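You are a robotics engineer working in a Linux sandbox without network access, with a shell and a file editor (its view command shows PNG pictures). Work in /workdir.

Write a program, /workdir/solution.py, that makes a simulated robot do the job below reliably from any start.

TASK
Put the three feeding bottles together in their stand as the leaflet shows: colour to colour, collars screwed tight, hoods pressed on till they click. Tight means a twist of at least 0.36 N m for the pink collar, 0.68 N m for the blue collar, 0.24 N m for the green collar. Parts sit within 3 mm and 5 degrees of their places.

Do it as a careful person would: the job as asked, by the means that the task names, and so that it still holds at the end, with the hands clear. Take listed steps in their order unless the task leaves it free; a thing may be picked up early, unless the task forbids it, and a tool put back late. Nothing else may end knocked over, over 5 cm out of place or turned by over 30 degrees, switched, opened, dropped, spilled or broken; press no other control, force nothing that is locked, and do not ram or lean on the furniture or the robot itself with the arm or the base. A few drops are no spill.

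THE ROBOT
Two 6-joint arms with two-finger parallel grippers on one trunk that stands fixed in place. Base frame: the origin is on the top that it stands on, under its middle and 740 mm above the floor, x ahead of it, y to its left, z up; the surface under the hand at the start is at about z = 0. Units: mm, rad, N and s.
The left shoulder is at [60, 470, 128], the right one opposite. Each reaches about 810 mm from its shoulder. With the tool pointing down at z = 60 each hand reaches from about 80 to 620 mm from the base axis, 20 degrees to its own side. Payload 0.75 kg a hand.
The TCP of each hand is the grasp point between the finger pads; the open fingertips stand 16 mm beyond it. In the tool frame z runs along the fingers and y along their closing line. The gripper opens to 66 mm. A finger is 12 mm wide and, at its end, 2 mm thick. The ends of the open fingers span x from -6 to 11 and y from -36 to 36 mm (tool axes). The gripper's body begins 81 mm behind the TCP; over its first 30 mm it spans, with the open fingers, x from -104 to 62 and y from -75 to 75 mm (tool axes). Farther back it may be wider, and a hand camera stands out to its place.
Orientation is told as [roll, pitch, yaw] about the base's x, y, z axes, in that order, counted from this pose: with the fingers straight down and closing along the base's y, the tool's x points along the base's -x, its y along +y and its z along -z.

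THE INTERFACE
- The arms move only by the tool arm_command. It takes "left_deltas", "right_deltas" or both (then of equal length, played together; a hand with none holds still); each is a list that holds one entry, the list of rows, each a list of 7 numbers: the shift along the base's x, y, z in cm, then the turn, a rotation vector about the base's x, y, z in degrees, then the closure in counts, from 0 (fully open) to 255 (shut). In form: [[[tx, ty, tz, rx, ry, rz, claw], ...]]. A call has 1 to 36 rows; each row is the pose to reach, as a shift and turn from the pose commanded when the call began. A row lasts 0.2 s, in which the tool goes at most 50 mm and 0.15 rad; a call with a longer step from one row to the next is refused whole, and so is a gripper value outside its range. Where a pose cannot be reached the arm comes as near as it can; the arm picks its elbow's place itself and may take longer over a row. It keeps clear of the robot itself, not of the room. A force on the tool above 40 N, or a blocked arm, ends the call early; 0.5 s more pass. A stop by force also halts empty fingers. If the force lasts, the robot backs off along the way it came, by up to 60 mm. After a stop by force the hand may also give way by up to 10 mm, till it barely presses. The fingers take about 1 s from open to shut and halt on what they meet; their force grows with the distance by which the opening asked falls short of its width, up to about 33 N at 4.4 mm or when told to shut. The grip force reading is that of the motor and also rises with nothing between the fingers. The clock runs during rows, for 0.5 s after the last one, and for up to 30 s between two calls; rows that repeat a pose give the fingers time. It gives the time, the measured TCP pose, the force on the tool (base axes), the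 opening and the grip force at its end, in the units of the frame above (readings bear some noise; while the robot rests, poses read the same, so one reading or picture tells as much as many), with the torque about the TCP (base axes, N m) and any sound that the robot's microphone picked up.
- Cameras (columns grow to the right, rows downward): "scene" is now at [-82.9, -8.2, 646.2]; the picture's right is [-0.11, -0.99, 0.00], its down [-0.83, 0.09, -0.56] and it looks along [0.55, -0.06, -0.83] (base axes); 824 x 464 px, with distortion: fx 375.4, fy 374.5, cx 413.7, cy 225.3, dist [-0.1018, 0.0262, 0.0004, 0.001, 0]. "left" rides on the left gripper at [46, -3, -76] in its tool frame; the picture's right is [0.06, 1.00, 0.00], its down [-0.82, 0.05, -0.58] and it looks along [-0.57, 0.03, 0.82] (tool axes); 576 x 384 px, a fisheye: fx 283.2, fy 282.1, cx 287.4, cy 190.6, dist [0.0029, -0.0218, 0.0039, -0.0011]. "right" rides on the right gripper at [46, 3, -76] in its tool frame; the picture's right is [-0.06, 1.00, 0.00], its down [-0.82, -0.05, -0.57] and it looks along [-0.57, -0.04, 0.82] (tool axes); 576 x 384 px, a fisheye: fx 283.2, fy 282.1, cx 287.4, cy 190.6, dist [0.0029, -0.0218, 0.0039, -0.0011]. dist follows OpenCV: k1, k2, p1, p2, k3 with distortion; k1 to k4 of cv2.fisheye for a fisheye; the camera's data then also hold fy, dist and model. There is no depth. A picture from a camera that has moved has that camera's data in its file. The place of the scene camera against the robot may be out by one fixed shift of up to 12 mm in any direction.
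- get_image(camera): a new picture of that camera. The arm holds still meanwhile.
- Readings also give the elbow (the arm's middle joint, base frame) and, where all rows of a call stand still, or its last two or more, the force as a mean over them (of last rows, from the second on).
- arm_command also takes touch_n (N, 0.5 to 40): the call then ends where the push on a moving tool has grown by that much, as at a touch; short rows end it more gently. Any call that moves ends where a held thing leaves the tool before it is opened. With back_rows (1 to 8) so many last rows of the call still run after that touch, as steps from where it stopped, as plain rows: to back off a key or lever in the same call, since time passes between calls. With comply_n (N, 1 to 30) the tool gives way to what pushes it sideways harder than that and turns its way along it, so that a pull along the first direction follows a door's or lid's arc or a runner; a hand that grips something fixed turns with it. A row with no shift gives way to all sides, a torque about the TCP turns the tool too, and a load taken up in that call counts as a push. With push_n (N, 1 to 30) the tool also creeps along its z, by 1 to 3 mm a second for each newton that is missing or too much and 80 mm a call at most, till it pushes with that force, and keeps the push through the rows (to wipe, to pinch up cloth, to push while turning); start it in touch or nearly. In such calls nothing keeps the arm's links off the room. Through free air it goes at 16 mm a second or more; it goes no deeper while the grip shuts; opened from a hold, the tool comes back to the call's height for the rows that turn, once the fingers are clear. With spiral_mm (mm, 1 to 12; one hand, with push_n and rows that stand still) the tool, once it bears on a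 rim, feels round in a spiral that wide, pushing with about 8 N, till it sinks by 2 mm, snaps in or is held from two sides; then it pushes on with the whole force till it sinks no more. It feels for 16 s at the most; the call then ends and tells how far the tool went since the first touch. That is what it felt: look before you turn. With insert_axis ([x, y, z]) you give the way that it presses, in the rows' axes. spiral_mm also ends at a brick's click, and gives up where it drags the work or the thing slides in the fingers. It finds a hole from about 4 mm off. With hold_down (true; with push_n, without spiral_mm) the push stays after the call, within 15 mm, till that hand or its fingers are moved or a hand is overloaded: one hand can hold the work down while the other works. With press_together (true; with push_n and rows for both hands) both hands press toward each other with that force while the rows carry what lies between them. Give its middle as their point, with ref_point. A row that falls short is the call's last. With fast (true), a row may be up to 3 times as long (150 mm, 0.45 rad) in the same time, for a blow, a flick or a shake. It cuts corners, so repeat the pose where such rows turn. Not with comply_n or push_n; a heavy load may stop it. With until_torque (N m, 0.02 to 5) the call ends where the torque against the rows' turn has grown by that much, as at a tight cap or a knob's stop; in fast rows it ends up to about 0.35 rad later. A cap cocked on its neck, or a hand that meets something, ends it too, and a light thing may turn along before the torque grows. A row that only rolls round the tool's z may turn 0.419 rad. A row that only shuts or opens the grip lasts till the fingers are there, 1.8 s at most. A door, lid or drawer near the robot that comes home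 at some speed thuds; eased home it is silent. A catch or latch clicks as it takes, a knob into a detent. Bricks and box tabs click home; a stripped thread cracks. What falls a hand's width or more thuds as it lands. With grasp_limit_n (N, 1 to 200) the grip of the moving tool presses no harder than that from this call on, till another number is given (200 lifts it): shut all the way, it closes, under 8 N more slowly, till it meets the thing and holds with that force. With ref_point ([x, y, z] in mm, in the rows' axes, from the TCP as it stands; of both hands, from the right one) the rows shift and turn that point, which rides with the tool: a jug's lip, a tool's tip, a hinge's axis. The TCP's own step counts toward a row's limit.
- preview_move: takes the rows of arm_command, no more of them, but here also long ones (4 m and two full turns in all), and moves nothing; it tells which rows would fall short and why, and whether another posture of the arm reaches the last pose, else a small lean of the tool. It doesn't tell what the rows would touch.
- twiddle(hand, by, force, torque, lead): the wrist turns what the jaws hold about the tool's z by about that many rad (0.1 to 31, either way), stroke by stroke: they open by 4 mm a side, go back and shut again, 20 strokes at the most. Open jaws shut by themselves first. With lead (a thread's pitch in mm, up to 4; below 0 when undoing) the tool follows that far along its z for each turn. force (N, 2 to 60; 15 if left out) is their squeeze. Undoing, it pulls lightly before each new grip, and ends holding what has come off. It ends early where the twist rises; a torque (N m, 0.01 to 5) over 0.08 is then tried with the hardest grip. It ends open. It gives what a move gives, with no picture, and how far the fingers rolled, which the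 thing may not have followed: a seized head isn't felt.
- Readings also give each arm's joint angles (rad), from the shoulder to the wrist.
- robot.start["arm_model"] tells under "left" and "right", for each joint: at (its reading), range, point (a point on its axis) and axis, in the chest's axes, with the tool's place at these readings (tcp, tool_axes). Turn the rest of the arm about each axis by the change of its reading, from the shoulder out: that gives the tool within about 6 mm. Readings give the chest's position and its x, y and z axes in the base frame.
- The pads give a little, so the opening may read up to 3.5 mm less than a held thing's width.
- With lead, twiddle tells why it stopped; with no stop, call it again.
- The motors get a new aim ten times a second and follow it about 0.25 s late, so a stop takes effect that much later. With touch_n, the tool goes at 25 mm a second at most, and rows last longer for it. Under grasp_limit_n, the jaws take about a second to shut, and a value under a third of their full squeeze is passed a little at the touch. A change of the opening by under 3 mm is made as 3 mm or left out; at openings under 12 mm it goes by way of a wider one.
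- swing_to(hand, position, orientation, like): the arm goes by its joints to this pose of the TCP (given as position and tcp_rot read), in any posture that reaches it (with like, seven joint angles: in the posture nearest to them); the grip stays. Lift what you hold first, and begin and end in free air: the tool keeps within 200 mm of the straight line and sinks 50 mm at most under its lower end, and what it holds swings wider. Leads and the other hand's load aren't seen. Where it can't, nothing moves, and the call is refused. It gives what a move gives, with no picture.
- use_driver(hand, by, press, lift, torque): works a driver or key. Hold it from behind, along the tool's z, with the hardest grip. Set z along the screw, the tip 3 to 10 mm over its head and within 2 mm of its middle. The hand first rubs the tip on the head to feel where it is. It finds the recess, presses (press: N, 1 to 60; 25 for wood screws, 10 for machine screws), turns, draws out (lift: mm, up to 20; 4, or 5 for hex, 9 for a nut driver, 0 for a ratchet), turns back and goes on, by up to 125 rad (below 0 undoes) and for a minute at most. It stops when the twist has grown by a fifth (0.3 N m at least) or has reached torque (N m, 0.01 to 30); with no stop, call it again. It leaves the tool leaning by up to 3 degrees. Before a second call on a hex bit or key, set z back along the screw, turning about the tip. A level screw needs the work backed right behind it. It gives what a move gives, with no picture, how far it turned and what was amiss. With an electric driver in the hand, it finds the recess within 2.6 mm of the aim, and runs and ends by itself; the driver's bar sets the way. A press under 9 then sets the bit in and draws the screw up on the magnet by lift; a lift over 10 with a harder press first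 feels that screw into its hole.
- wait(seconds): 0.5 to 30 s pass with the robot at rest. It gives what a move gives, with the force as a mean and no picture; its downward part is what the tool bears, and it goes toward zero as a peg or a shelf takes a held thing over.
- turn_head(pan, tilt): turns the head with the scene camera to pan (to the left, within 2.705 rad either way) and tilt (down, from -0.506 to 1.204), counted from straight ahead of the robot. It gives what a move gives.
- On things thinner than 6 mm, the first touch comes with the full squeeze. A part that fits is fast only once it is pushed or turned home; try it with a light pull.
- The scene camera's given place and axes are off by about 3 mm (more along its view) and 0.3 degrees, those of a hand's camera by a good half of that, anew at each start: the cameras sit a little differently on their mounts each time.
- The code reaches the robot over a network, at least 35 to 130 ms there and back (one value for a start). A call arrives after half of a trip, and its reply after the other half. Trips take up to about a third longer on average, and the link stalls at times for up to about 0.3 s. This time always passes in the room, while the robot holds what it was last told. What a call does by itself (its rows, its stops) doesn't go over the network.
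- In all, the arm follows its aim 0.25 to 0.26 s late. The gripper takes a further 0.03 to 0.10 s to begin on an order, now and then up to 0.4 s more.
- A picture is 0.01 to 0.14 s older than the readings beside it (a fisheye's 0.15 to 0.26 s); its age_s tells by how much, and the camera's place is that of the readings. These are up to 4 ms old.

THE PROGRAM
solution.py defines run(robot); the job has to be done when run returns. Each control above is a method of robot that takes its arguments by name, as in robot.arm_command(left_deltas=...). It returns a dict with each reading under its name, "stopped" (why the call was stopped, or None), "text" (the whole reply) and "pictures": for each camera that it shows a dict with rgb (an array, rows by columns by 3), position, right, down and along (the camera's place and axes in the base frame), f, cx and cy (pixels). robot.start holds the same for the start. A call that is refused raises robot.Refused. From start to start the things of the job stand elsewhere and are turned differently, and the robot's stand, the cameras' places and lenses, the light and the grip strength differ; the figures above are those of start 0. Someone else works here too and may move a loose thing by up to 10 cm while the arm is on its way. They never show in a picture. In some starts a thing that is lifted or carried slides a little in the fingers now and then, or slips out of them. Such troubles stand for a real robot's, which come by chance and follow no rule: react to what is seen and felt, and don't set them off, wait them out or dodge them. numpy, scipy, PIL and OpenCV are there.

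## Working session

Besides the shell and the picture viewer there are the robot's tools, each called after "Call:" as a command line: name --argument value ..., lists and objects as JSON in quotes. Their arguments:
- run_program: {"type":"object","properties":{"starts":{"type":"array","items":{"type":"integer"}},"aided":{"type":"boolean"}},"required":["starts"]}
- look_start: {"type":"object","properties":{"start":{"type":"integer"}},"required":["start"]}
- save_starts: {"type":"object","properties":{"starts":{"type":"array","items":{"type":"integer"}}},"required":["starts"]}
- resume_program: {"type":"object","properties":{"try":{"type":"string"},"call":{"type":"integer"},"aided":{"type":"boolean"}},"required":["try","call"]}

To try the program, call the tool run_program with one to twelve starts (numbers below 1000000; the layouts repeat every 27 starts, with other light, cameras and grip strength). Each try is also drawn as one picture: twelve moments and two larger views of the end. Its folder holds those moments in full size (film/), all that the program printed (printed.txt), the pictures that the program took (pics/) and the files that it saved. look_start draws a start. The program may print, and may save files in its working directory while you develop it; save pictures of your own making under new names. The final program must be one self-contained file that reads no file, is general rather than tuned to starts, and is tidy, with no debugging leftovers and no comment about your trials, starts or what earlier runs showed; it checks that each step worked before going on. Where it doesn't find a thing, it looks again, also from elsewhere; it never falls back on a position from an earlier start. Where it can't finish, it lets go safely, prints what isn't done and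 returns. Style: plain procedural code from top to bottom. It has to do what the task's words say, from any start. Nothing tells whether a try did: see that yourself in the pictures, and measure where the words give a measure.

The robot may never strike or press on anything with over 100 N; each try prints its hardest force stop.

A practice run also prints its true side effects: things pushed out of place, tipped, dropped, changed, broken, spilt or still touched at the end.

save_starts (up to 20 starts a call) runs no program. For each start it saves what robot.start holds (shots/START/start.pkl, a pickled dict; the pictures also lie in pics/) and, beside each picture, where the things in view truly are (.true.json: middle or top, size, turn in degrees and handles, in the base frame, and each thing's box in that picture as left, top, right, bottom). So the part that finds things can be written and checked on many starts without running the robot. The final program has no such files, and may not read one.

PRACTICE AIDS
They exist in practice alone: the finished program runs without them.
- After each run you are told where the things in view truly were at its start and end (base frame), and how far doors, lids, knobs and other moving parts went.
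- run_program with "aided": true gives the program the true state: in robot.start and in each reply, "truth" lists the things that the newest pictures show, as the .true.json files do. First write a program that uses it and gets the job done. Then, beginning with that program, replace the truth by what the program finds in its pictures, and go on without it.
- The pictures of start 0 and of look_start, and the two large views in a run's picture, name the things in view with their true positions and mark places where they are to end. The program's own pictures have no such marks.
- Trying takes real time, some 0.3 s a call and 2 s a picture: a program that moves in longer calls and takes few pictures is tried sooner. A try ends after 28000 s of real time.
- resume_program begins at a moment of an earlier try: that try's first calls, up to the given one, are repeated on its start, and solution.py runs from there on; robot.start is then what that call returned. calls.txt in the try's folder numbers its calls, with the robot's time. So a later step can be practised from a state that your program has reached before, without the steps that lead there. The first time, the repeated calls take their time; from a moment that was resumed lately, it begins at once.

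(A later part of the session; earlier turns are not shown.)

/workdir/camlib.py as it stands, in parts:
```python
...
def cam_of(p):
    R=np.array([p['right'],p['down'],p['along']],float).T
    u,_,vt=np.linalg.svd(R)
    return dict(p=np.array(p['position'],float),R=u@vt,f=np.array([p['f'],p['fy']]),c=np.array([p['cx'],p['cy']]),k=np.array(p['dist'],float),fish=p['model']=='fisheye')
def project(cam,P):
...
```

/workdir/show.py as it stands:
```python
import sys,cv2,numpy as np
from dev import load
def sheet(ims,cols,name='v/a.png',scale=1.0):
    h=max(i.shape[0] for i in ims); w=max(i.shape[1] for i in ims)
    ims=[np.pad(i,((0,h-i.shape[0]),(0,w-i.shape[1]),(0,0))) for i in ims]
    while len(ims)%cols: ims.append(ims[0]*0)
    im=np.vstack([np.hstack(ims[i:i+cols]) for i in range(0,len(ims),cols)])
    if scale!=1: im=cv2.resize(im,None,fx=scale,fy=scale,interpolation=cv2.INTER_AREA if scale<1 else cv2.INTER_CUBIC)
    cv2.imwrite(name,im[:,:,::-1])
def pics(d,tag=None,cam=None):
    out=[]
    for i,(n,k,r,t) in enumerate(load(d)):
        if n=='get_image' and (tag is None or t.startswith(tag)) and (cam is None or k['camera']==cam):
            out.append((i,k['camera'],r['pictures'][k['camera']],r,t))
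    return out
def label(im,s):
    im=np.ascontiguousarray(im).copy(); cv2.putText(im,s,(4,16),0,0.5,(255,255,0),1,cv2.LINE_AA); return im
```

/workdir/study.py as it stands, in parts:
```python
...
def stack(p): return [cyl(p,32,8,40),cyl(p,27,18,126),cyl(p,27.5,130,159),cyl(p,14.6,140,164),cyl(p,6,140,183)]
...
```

View /workdir/v/a.png

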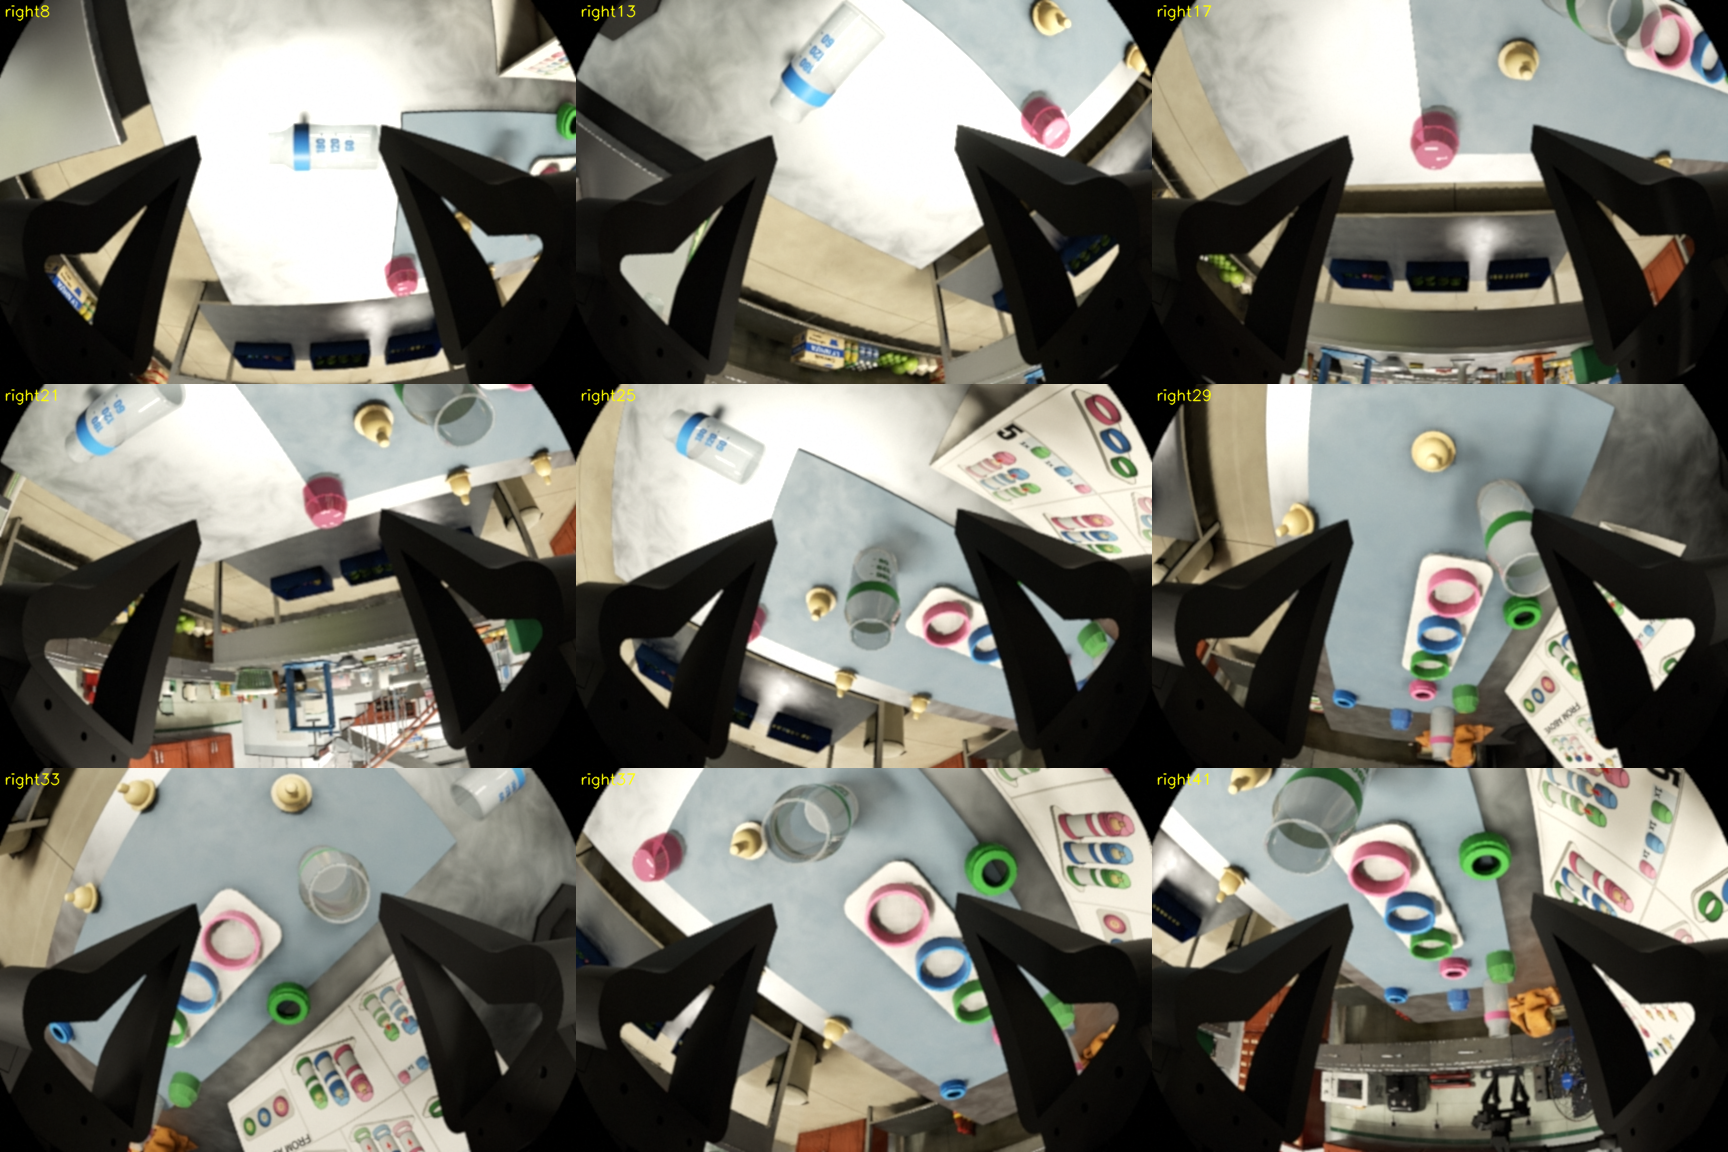

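View /workdir/v/b.png

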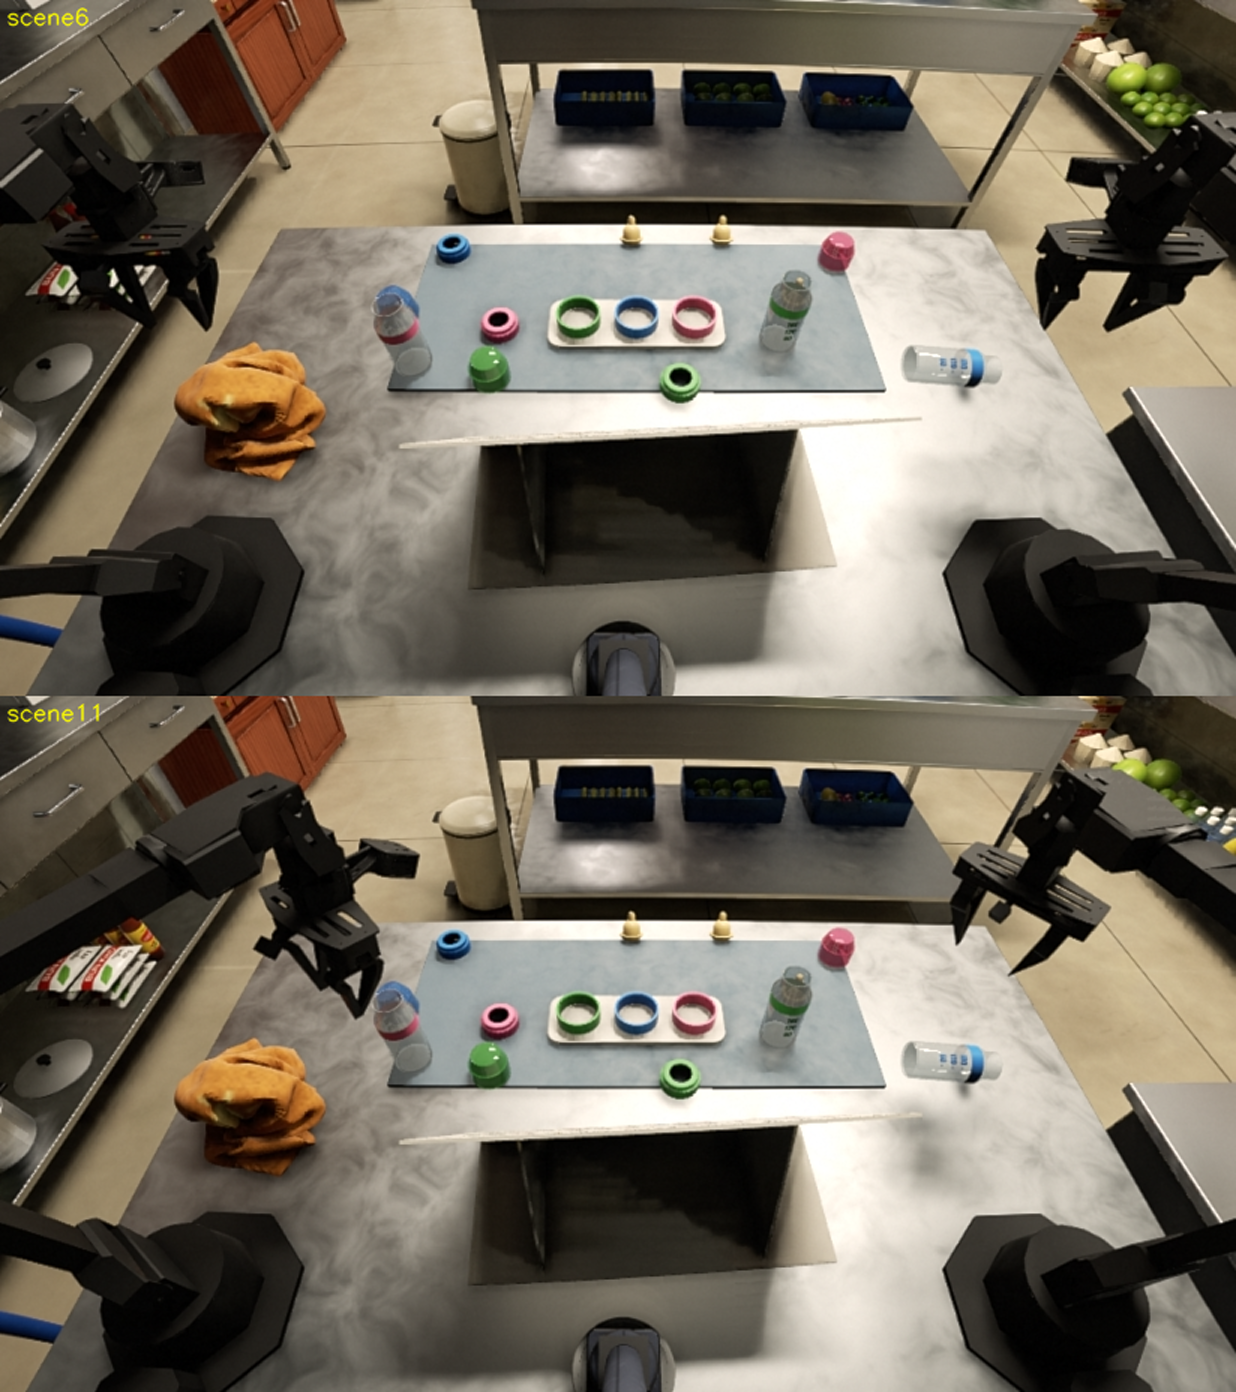

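```bash
cd /workdir; python3 -c "
from show import *
S=[0,2,4,5,9,12,13,14,15,19,23,26]
ims=[];im2=[]
for s in S:
    P=pics(f'runs/018_start{s}')
    ims.append(label(P[0][2]['rgb'][130:400,100:720],str(s)))
    im2.append(label([p for i,c,p,r,t in P if c=='left'][3]['rgb'][:330,60:520],str(s)))
sheet(ims,3); sheet(im2,4,name='v/b.png')
"
```

```text
(no output)
```

View /workdir/v/a.png

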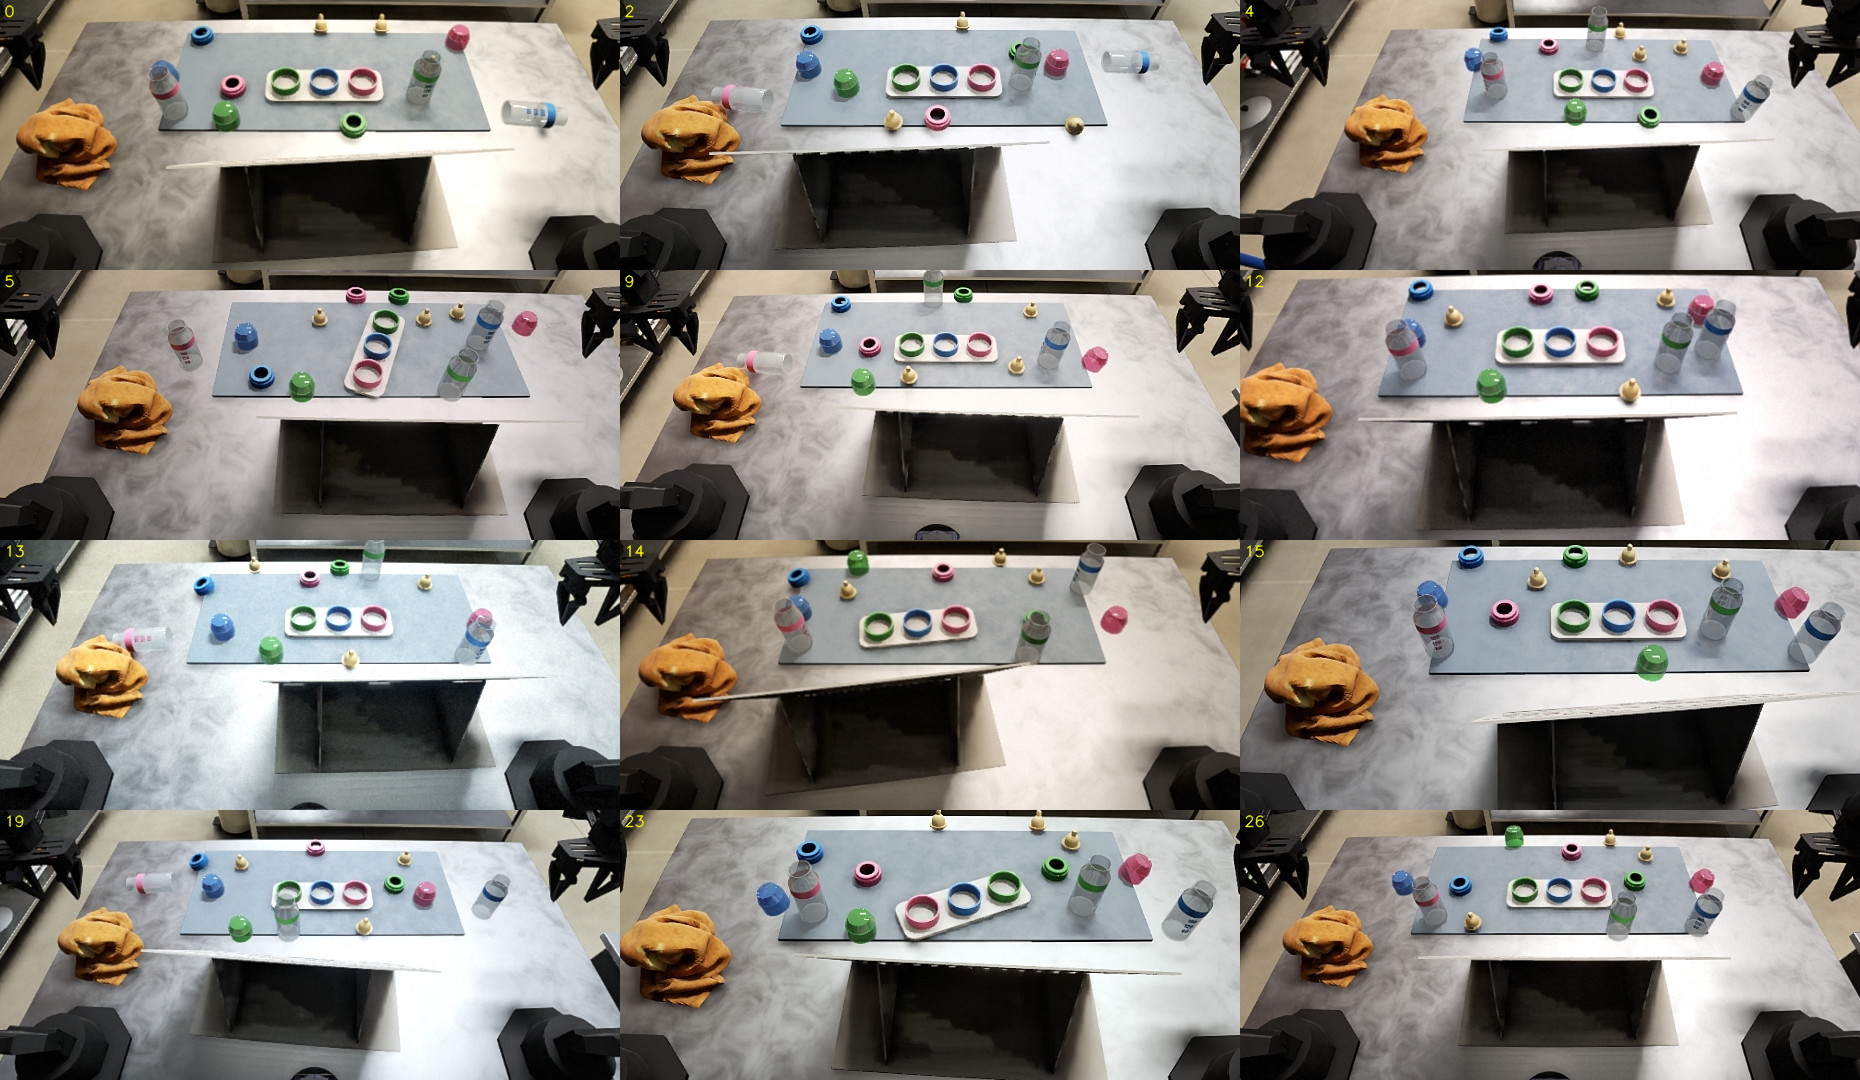

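View /workdir/v/b.png

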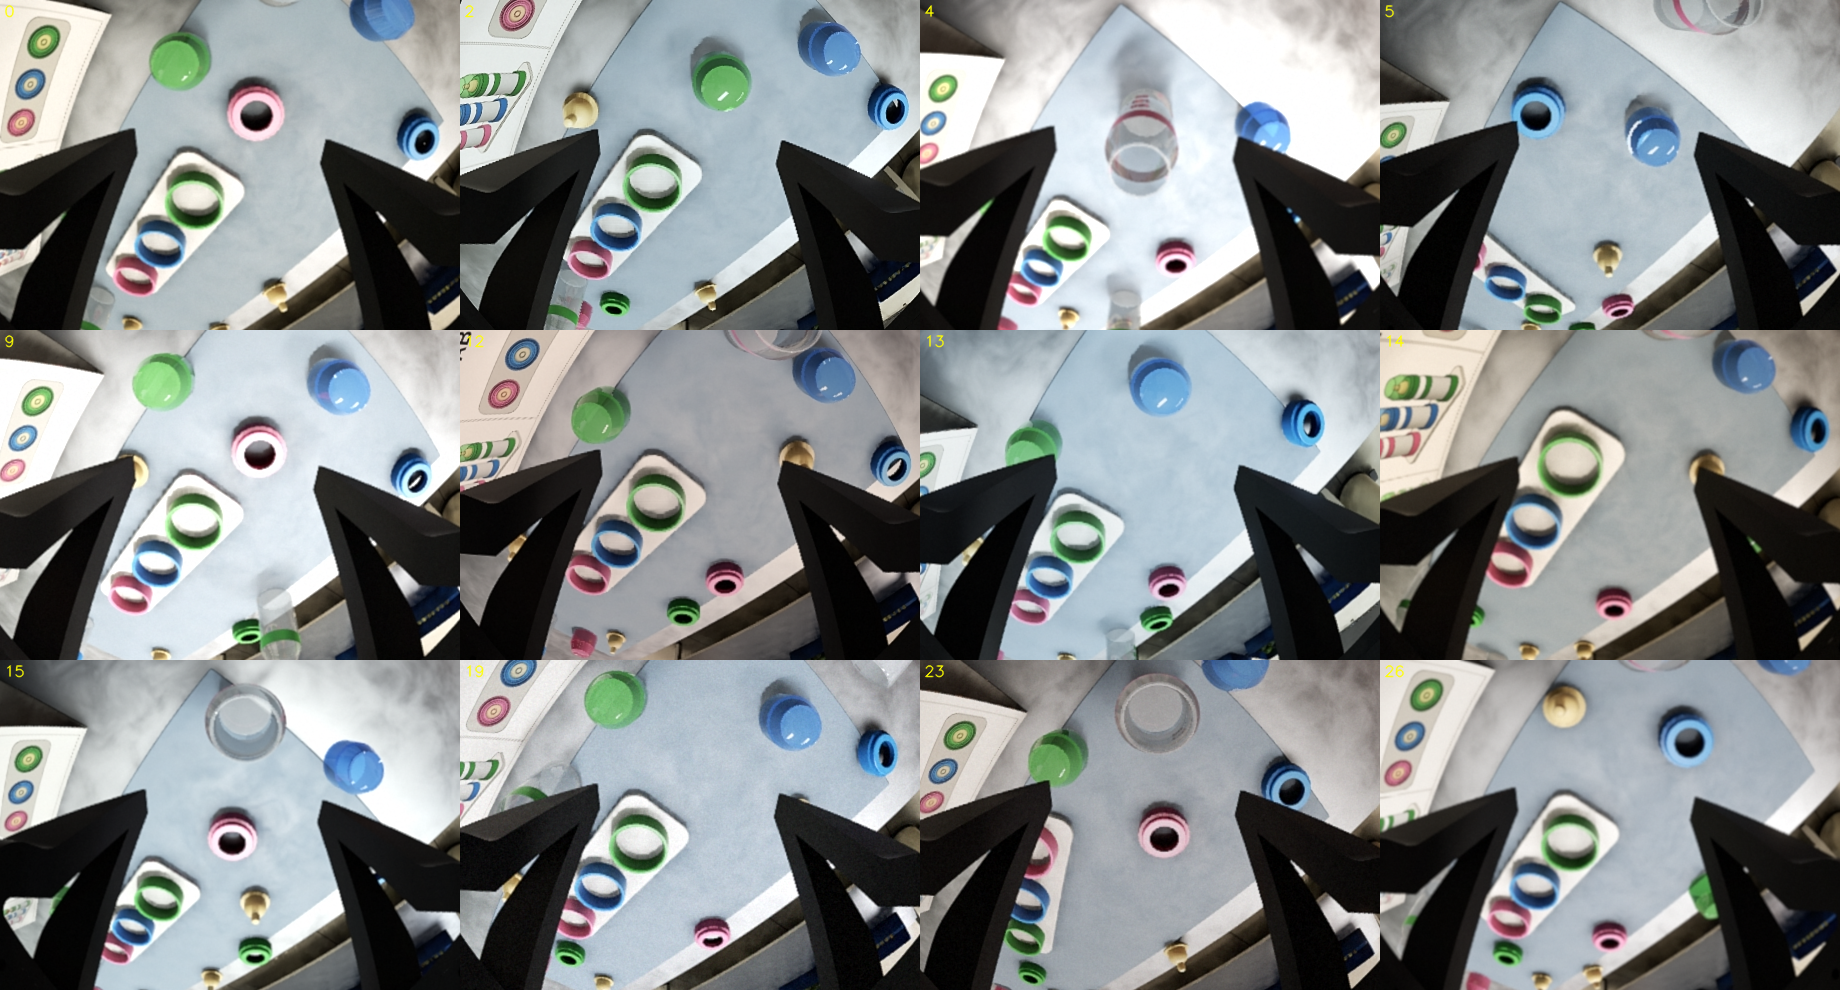

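```bash
cd /workdir; cat > t7.py <<'EOF'
from show import *
from camlib import *
S=[0,2,4,5,9,12,13,14,15,19,23,26]
ims=[]
X,Y=np.meshgrid(np.arange(720,-40,-3.),np.arange(620,-620,-3.),indexing='ij')
for s in S:
    P=pics(f'runs/018_start{s}'); p=P[0][2]; cam=cam_of(p)
    u=project(cam,np.stack([X,Y,0*X+2],-1)).astype(np.float32)
    im=cv2.remap(p['rgb'],u[...,0],u[...,1],cv2.INTER_LINEAR)
    lf=[t for t in P[0][3]['truth'] if t['name']=='bottle leaflet'][0]
    c=lf['centre']; cv2.circle(im,(int((620-c[1])/3),int((720-c[0])/3)),2,(255,0,0),-1)
    ims.append(label(im,f"{s} {np.round(cam['p'])}"))
print(lf)
sheet(ims,4)
P=pics('runs/018_start0')
a=[p for i,c,p,r,t in P if i==8][0]['rgb'][100:200,250:400]; b=[p for i,c,p,r,t in P if i==13][0]['rgb'][0:150,170:320]
sheet([a,b],2,name='v/b.png',scale=5)
EOF
python3 t7.py
```

```text
Traceback (most recent call last):
  File "/workdir/t7.py", line 10, in <module>
    lf=[t for t in P[0][3]['truth'] if t['name']=='bottle leaflet'][0]
       ~~~~~~~~~~~~~~~~~~~~~~~~~~~~~~~~~~~~~~~~~~~~~~~~~~~~~~~~~~~~^^^
IndexError: list index out of range
```

View /workdir/v/a.png

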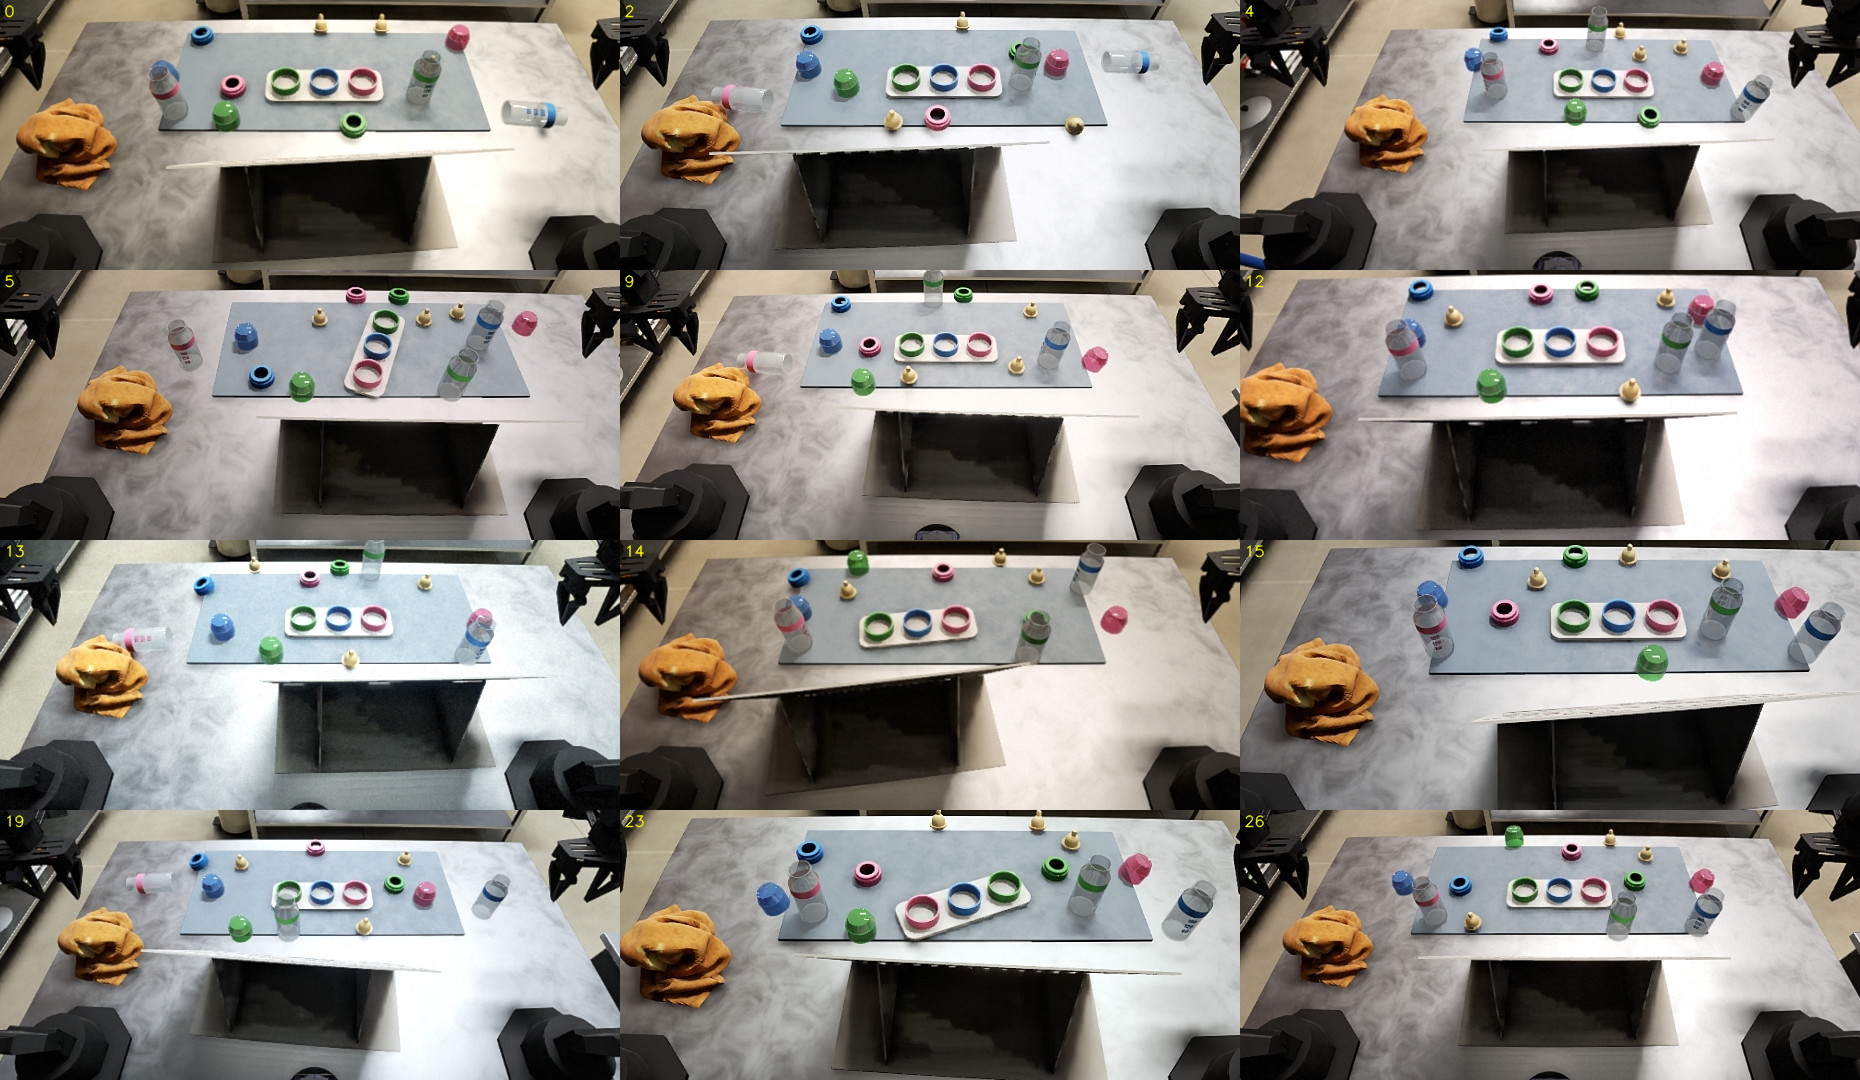

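View /workdir/v/b.png

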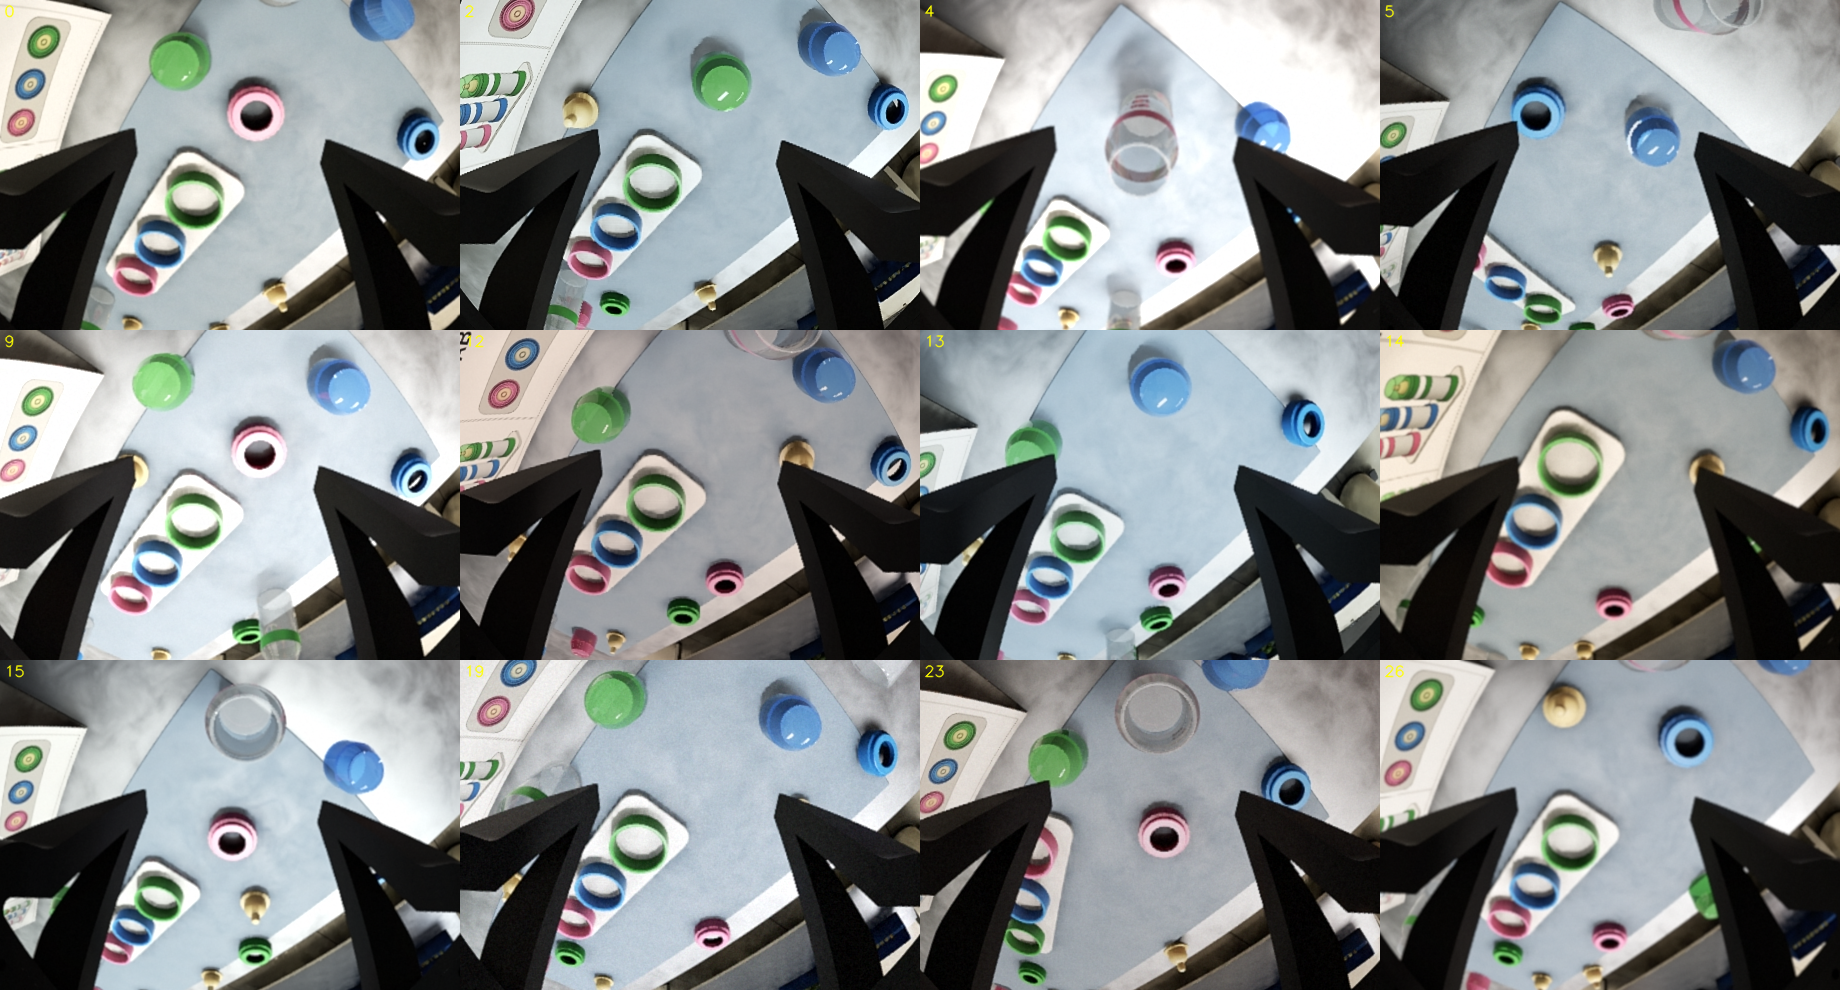

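```bash
cd /workdir; sed -i "s/lf=\[t for t in P\[0\]\[3\]\['truth'\]/lf=[t for t in start_truth(s)/; 1i from cal import start_truth" t7.py; python3 t7.py && echo ok
```

```text
{'name': 'bottle leaflet', 'centre': [198.0, -35.0, 133.0], 'size': [420.0, 193.0, 265.0], 'yaw': 90.0, 'tilt': 0, 'foot_top_z': [0.0, 265.0], 'box': [235, 251, 546, 380]}
ok
```

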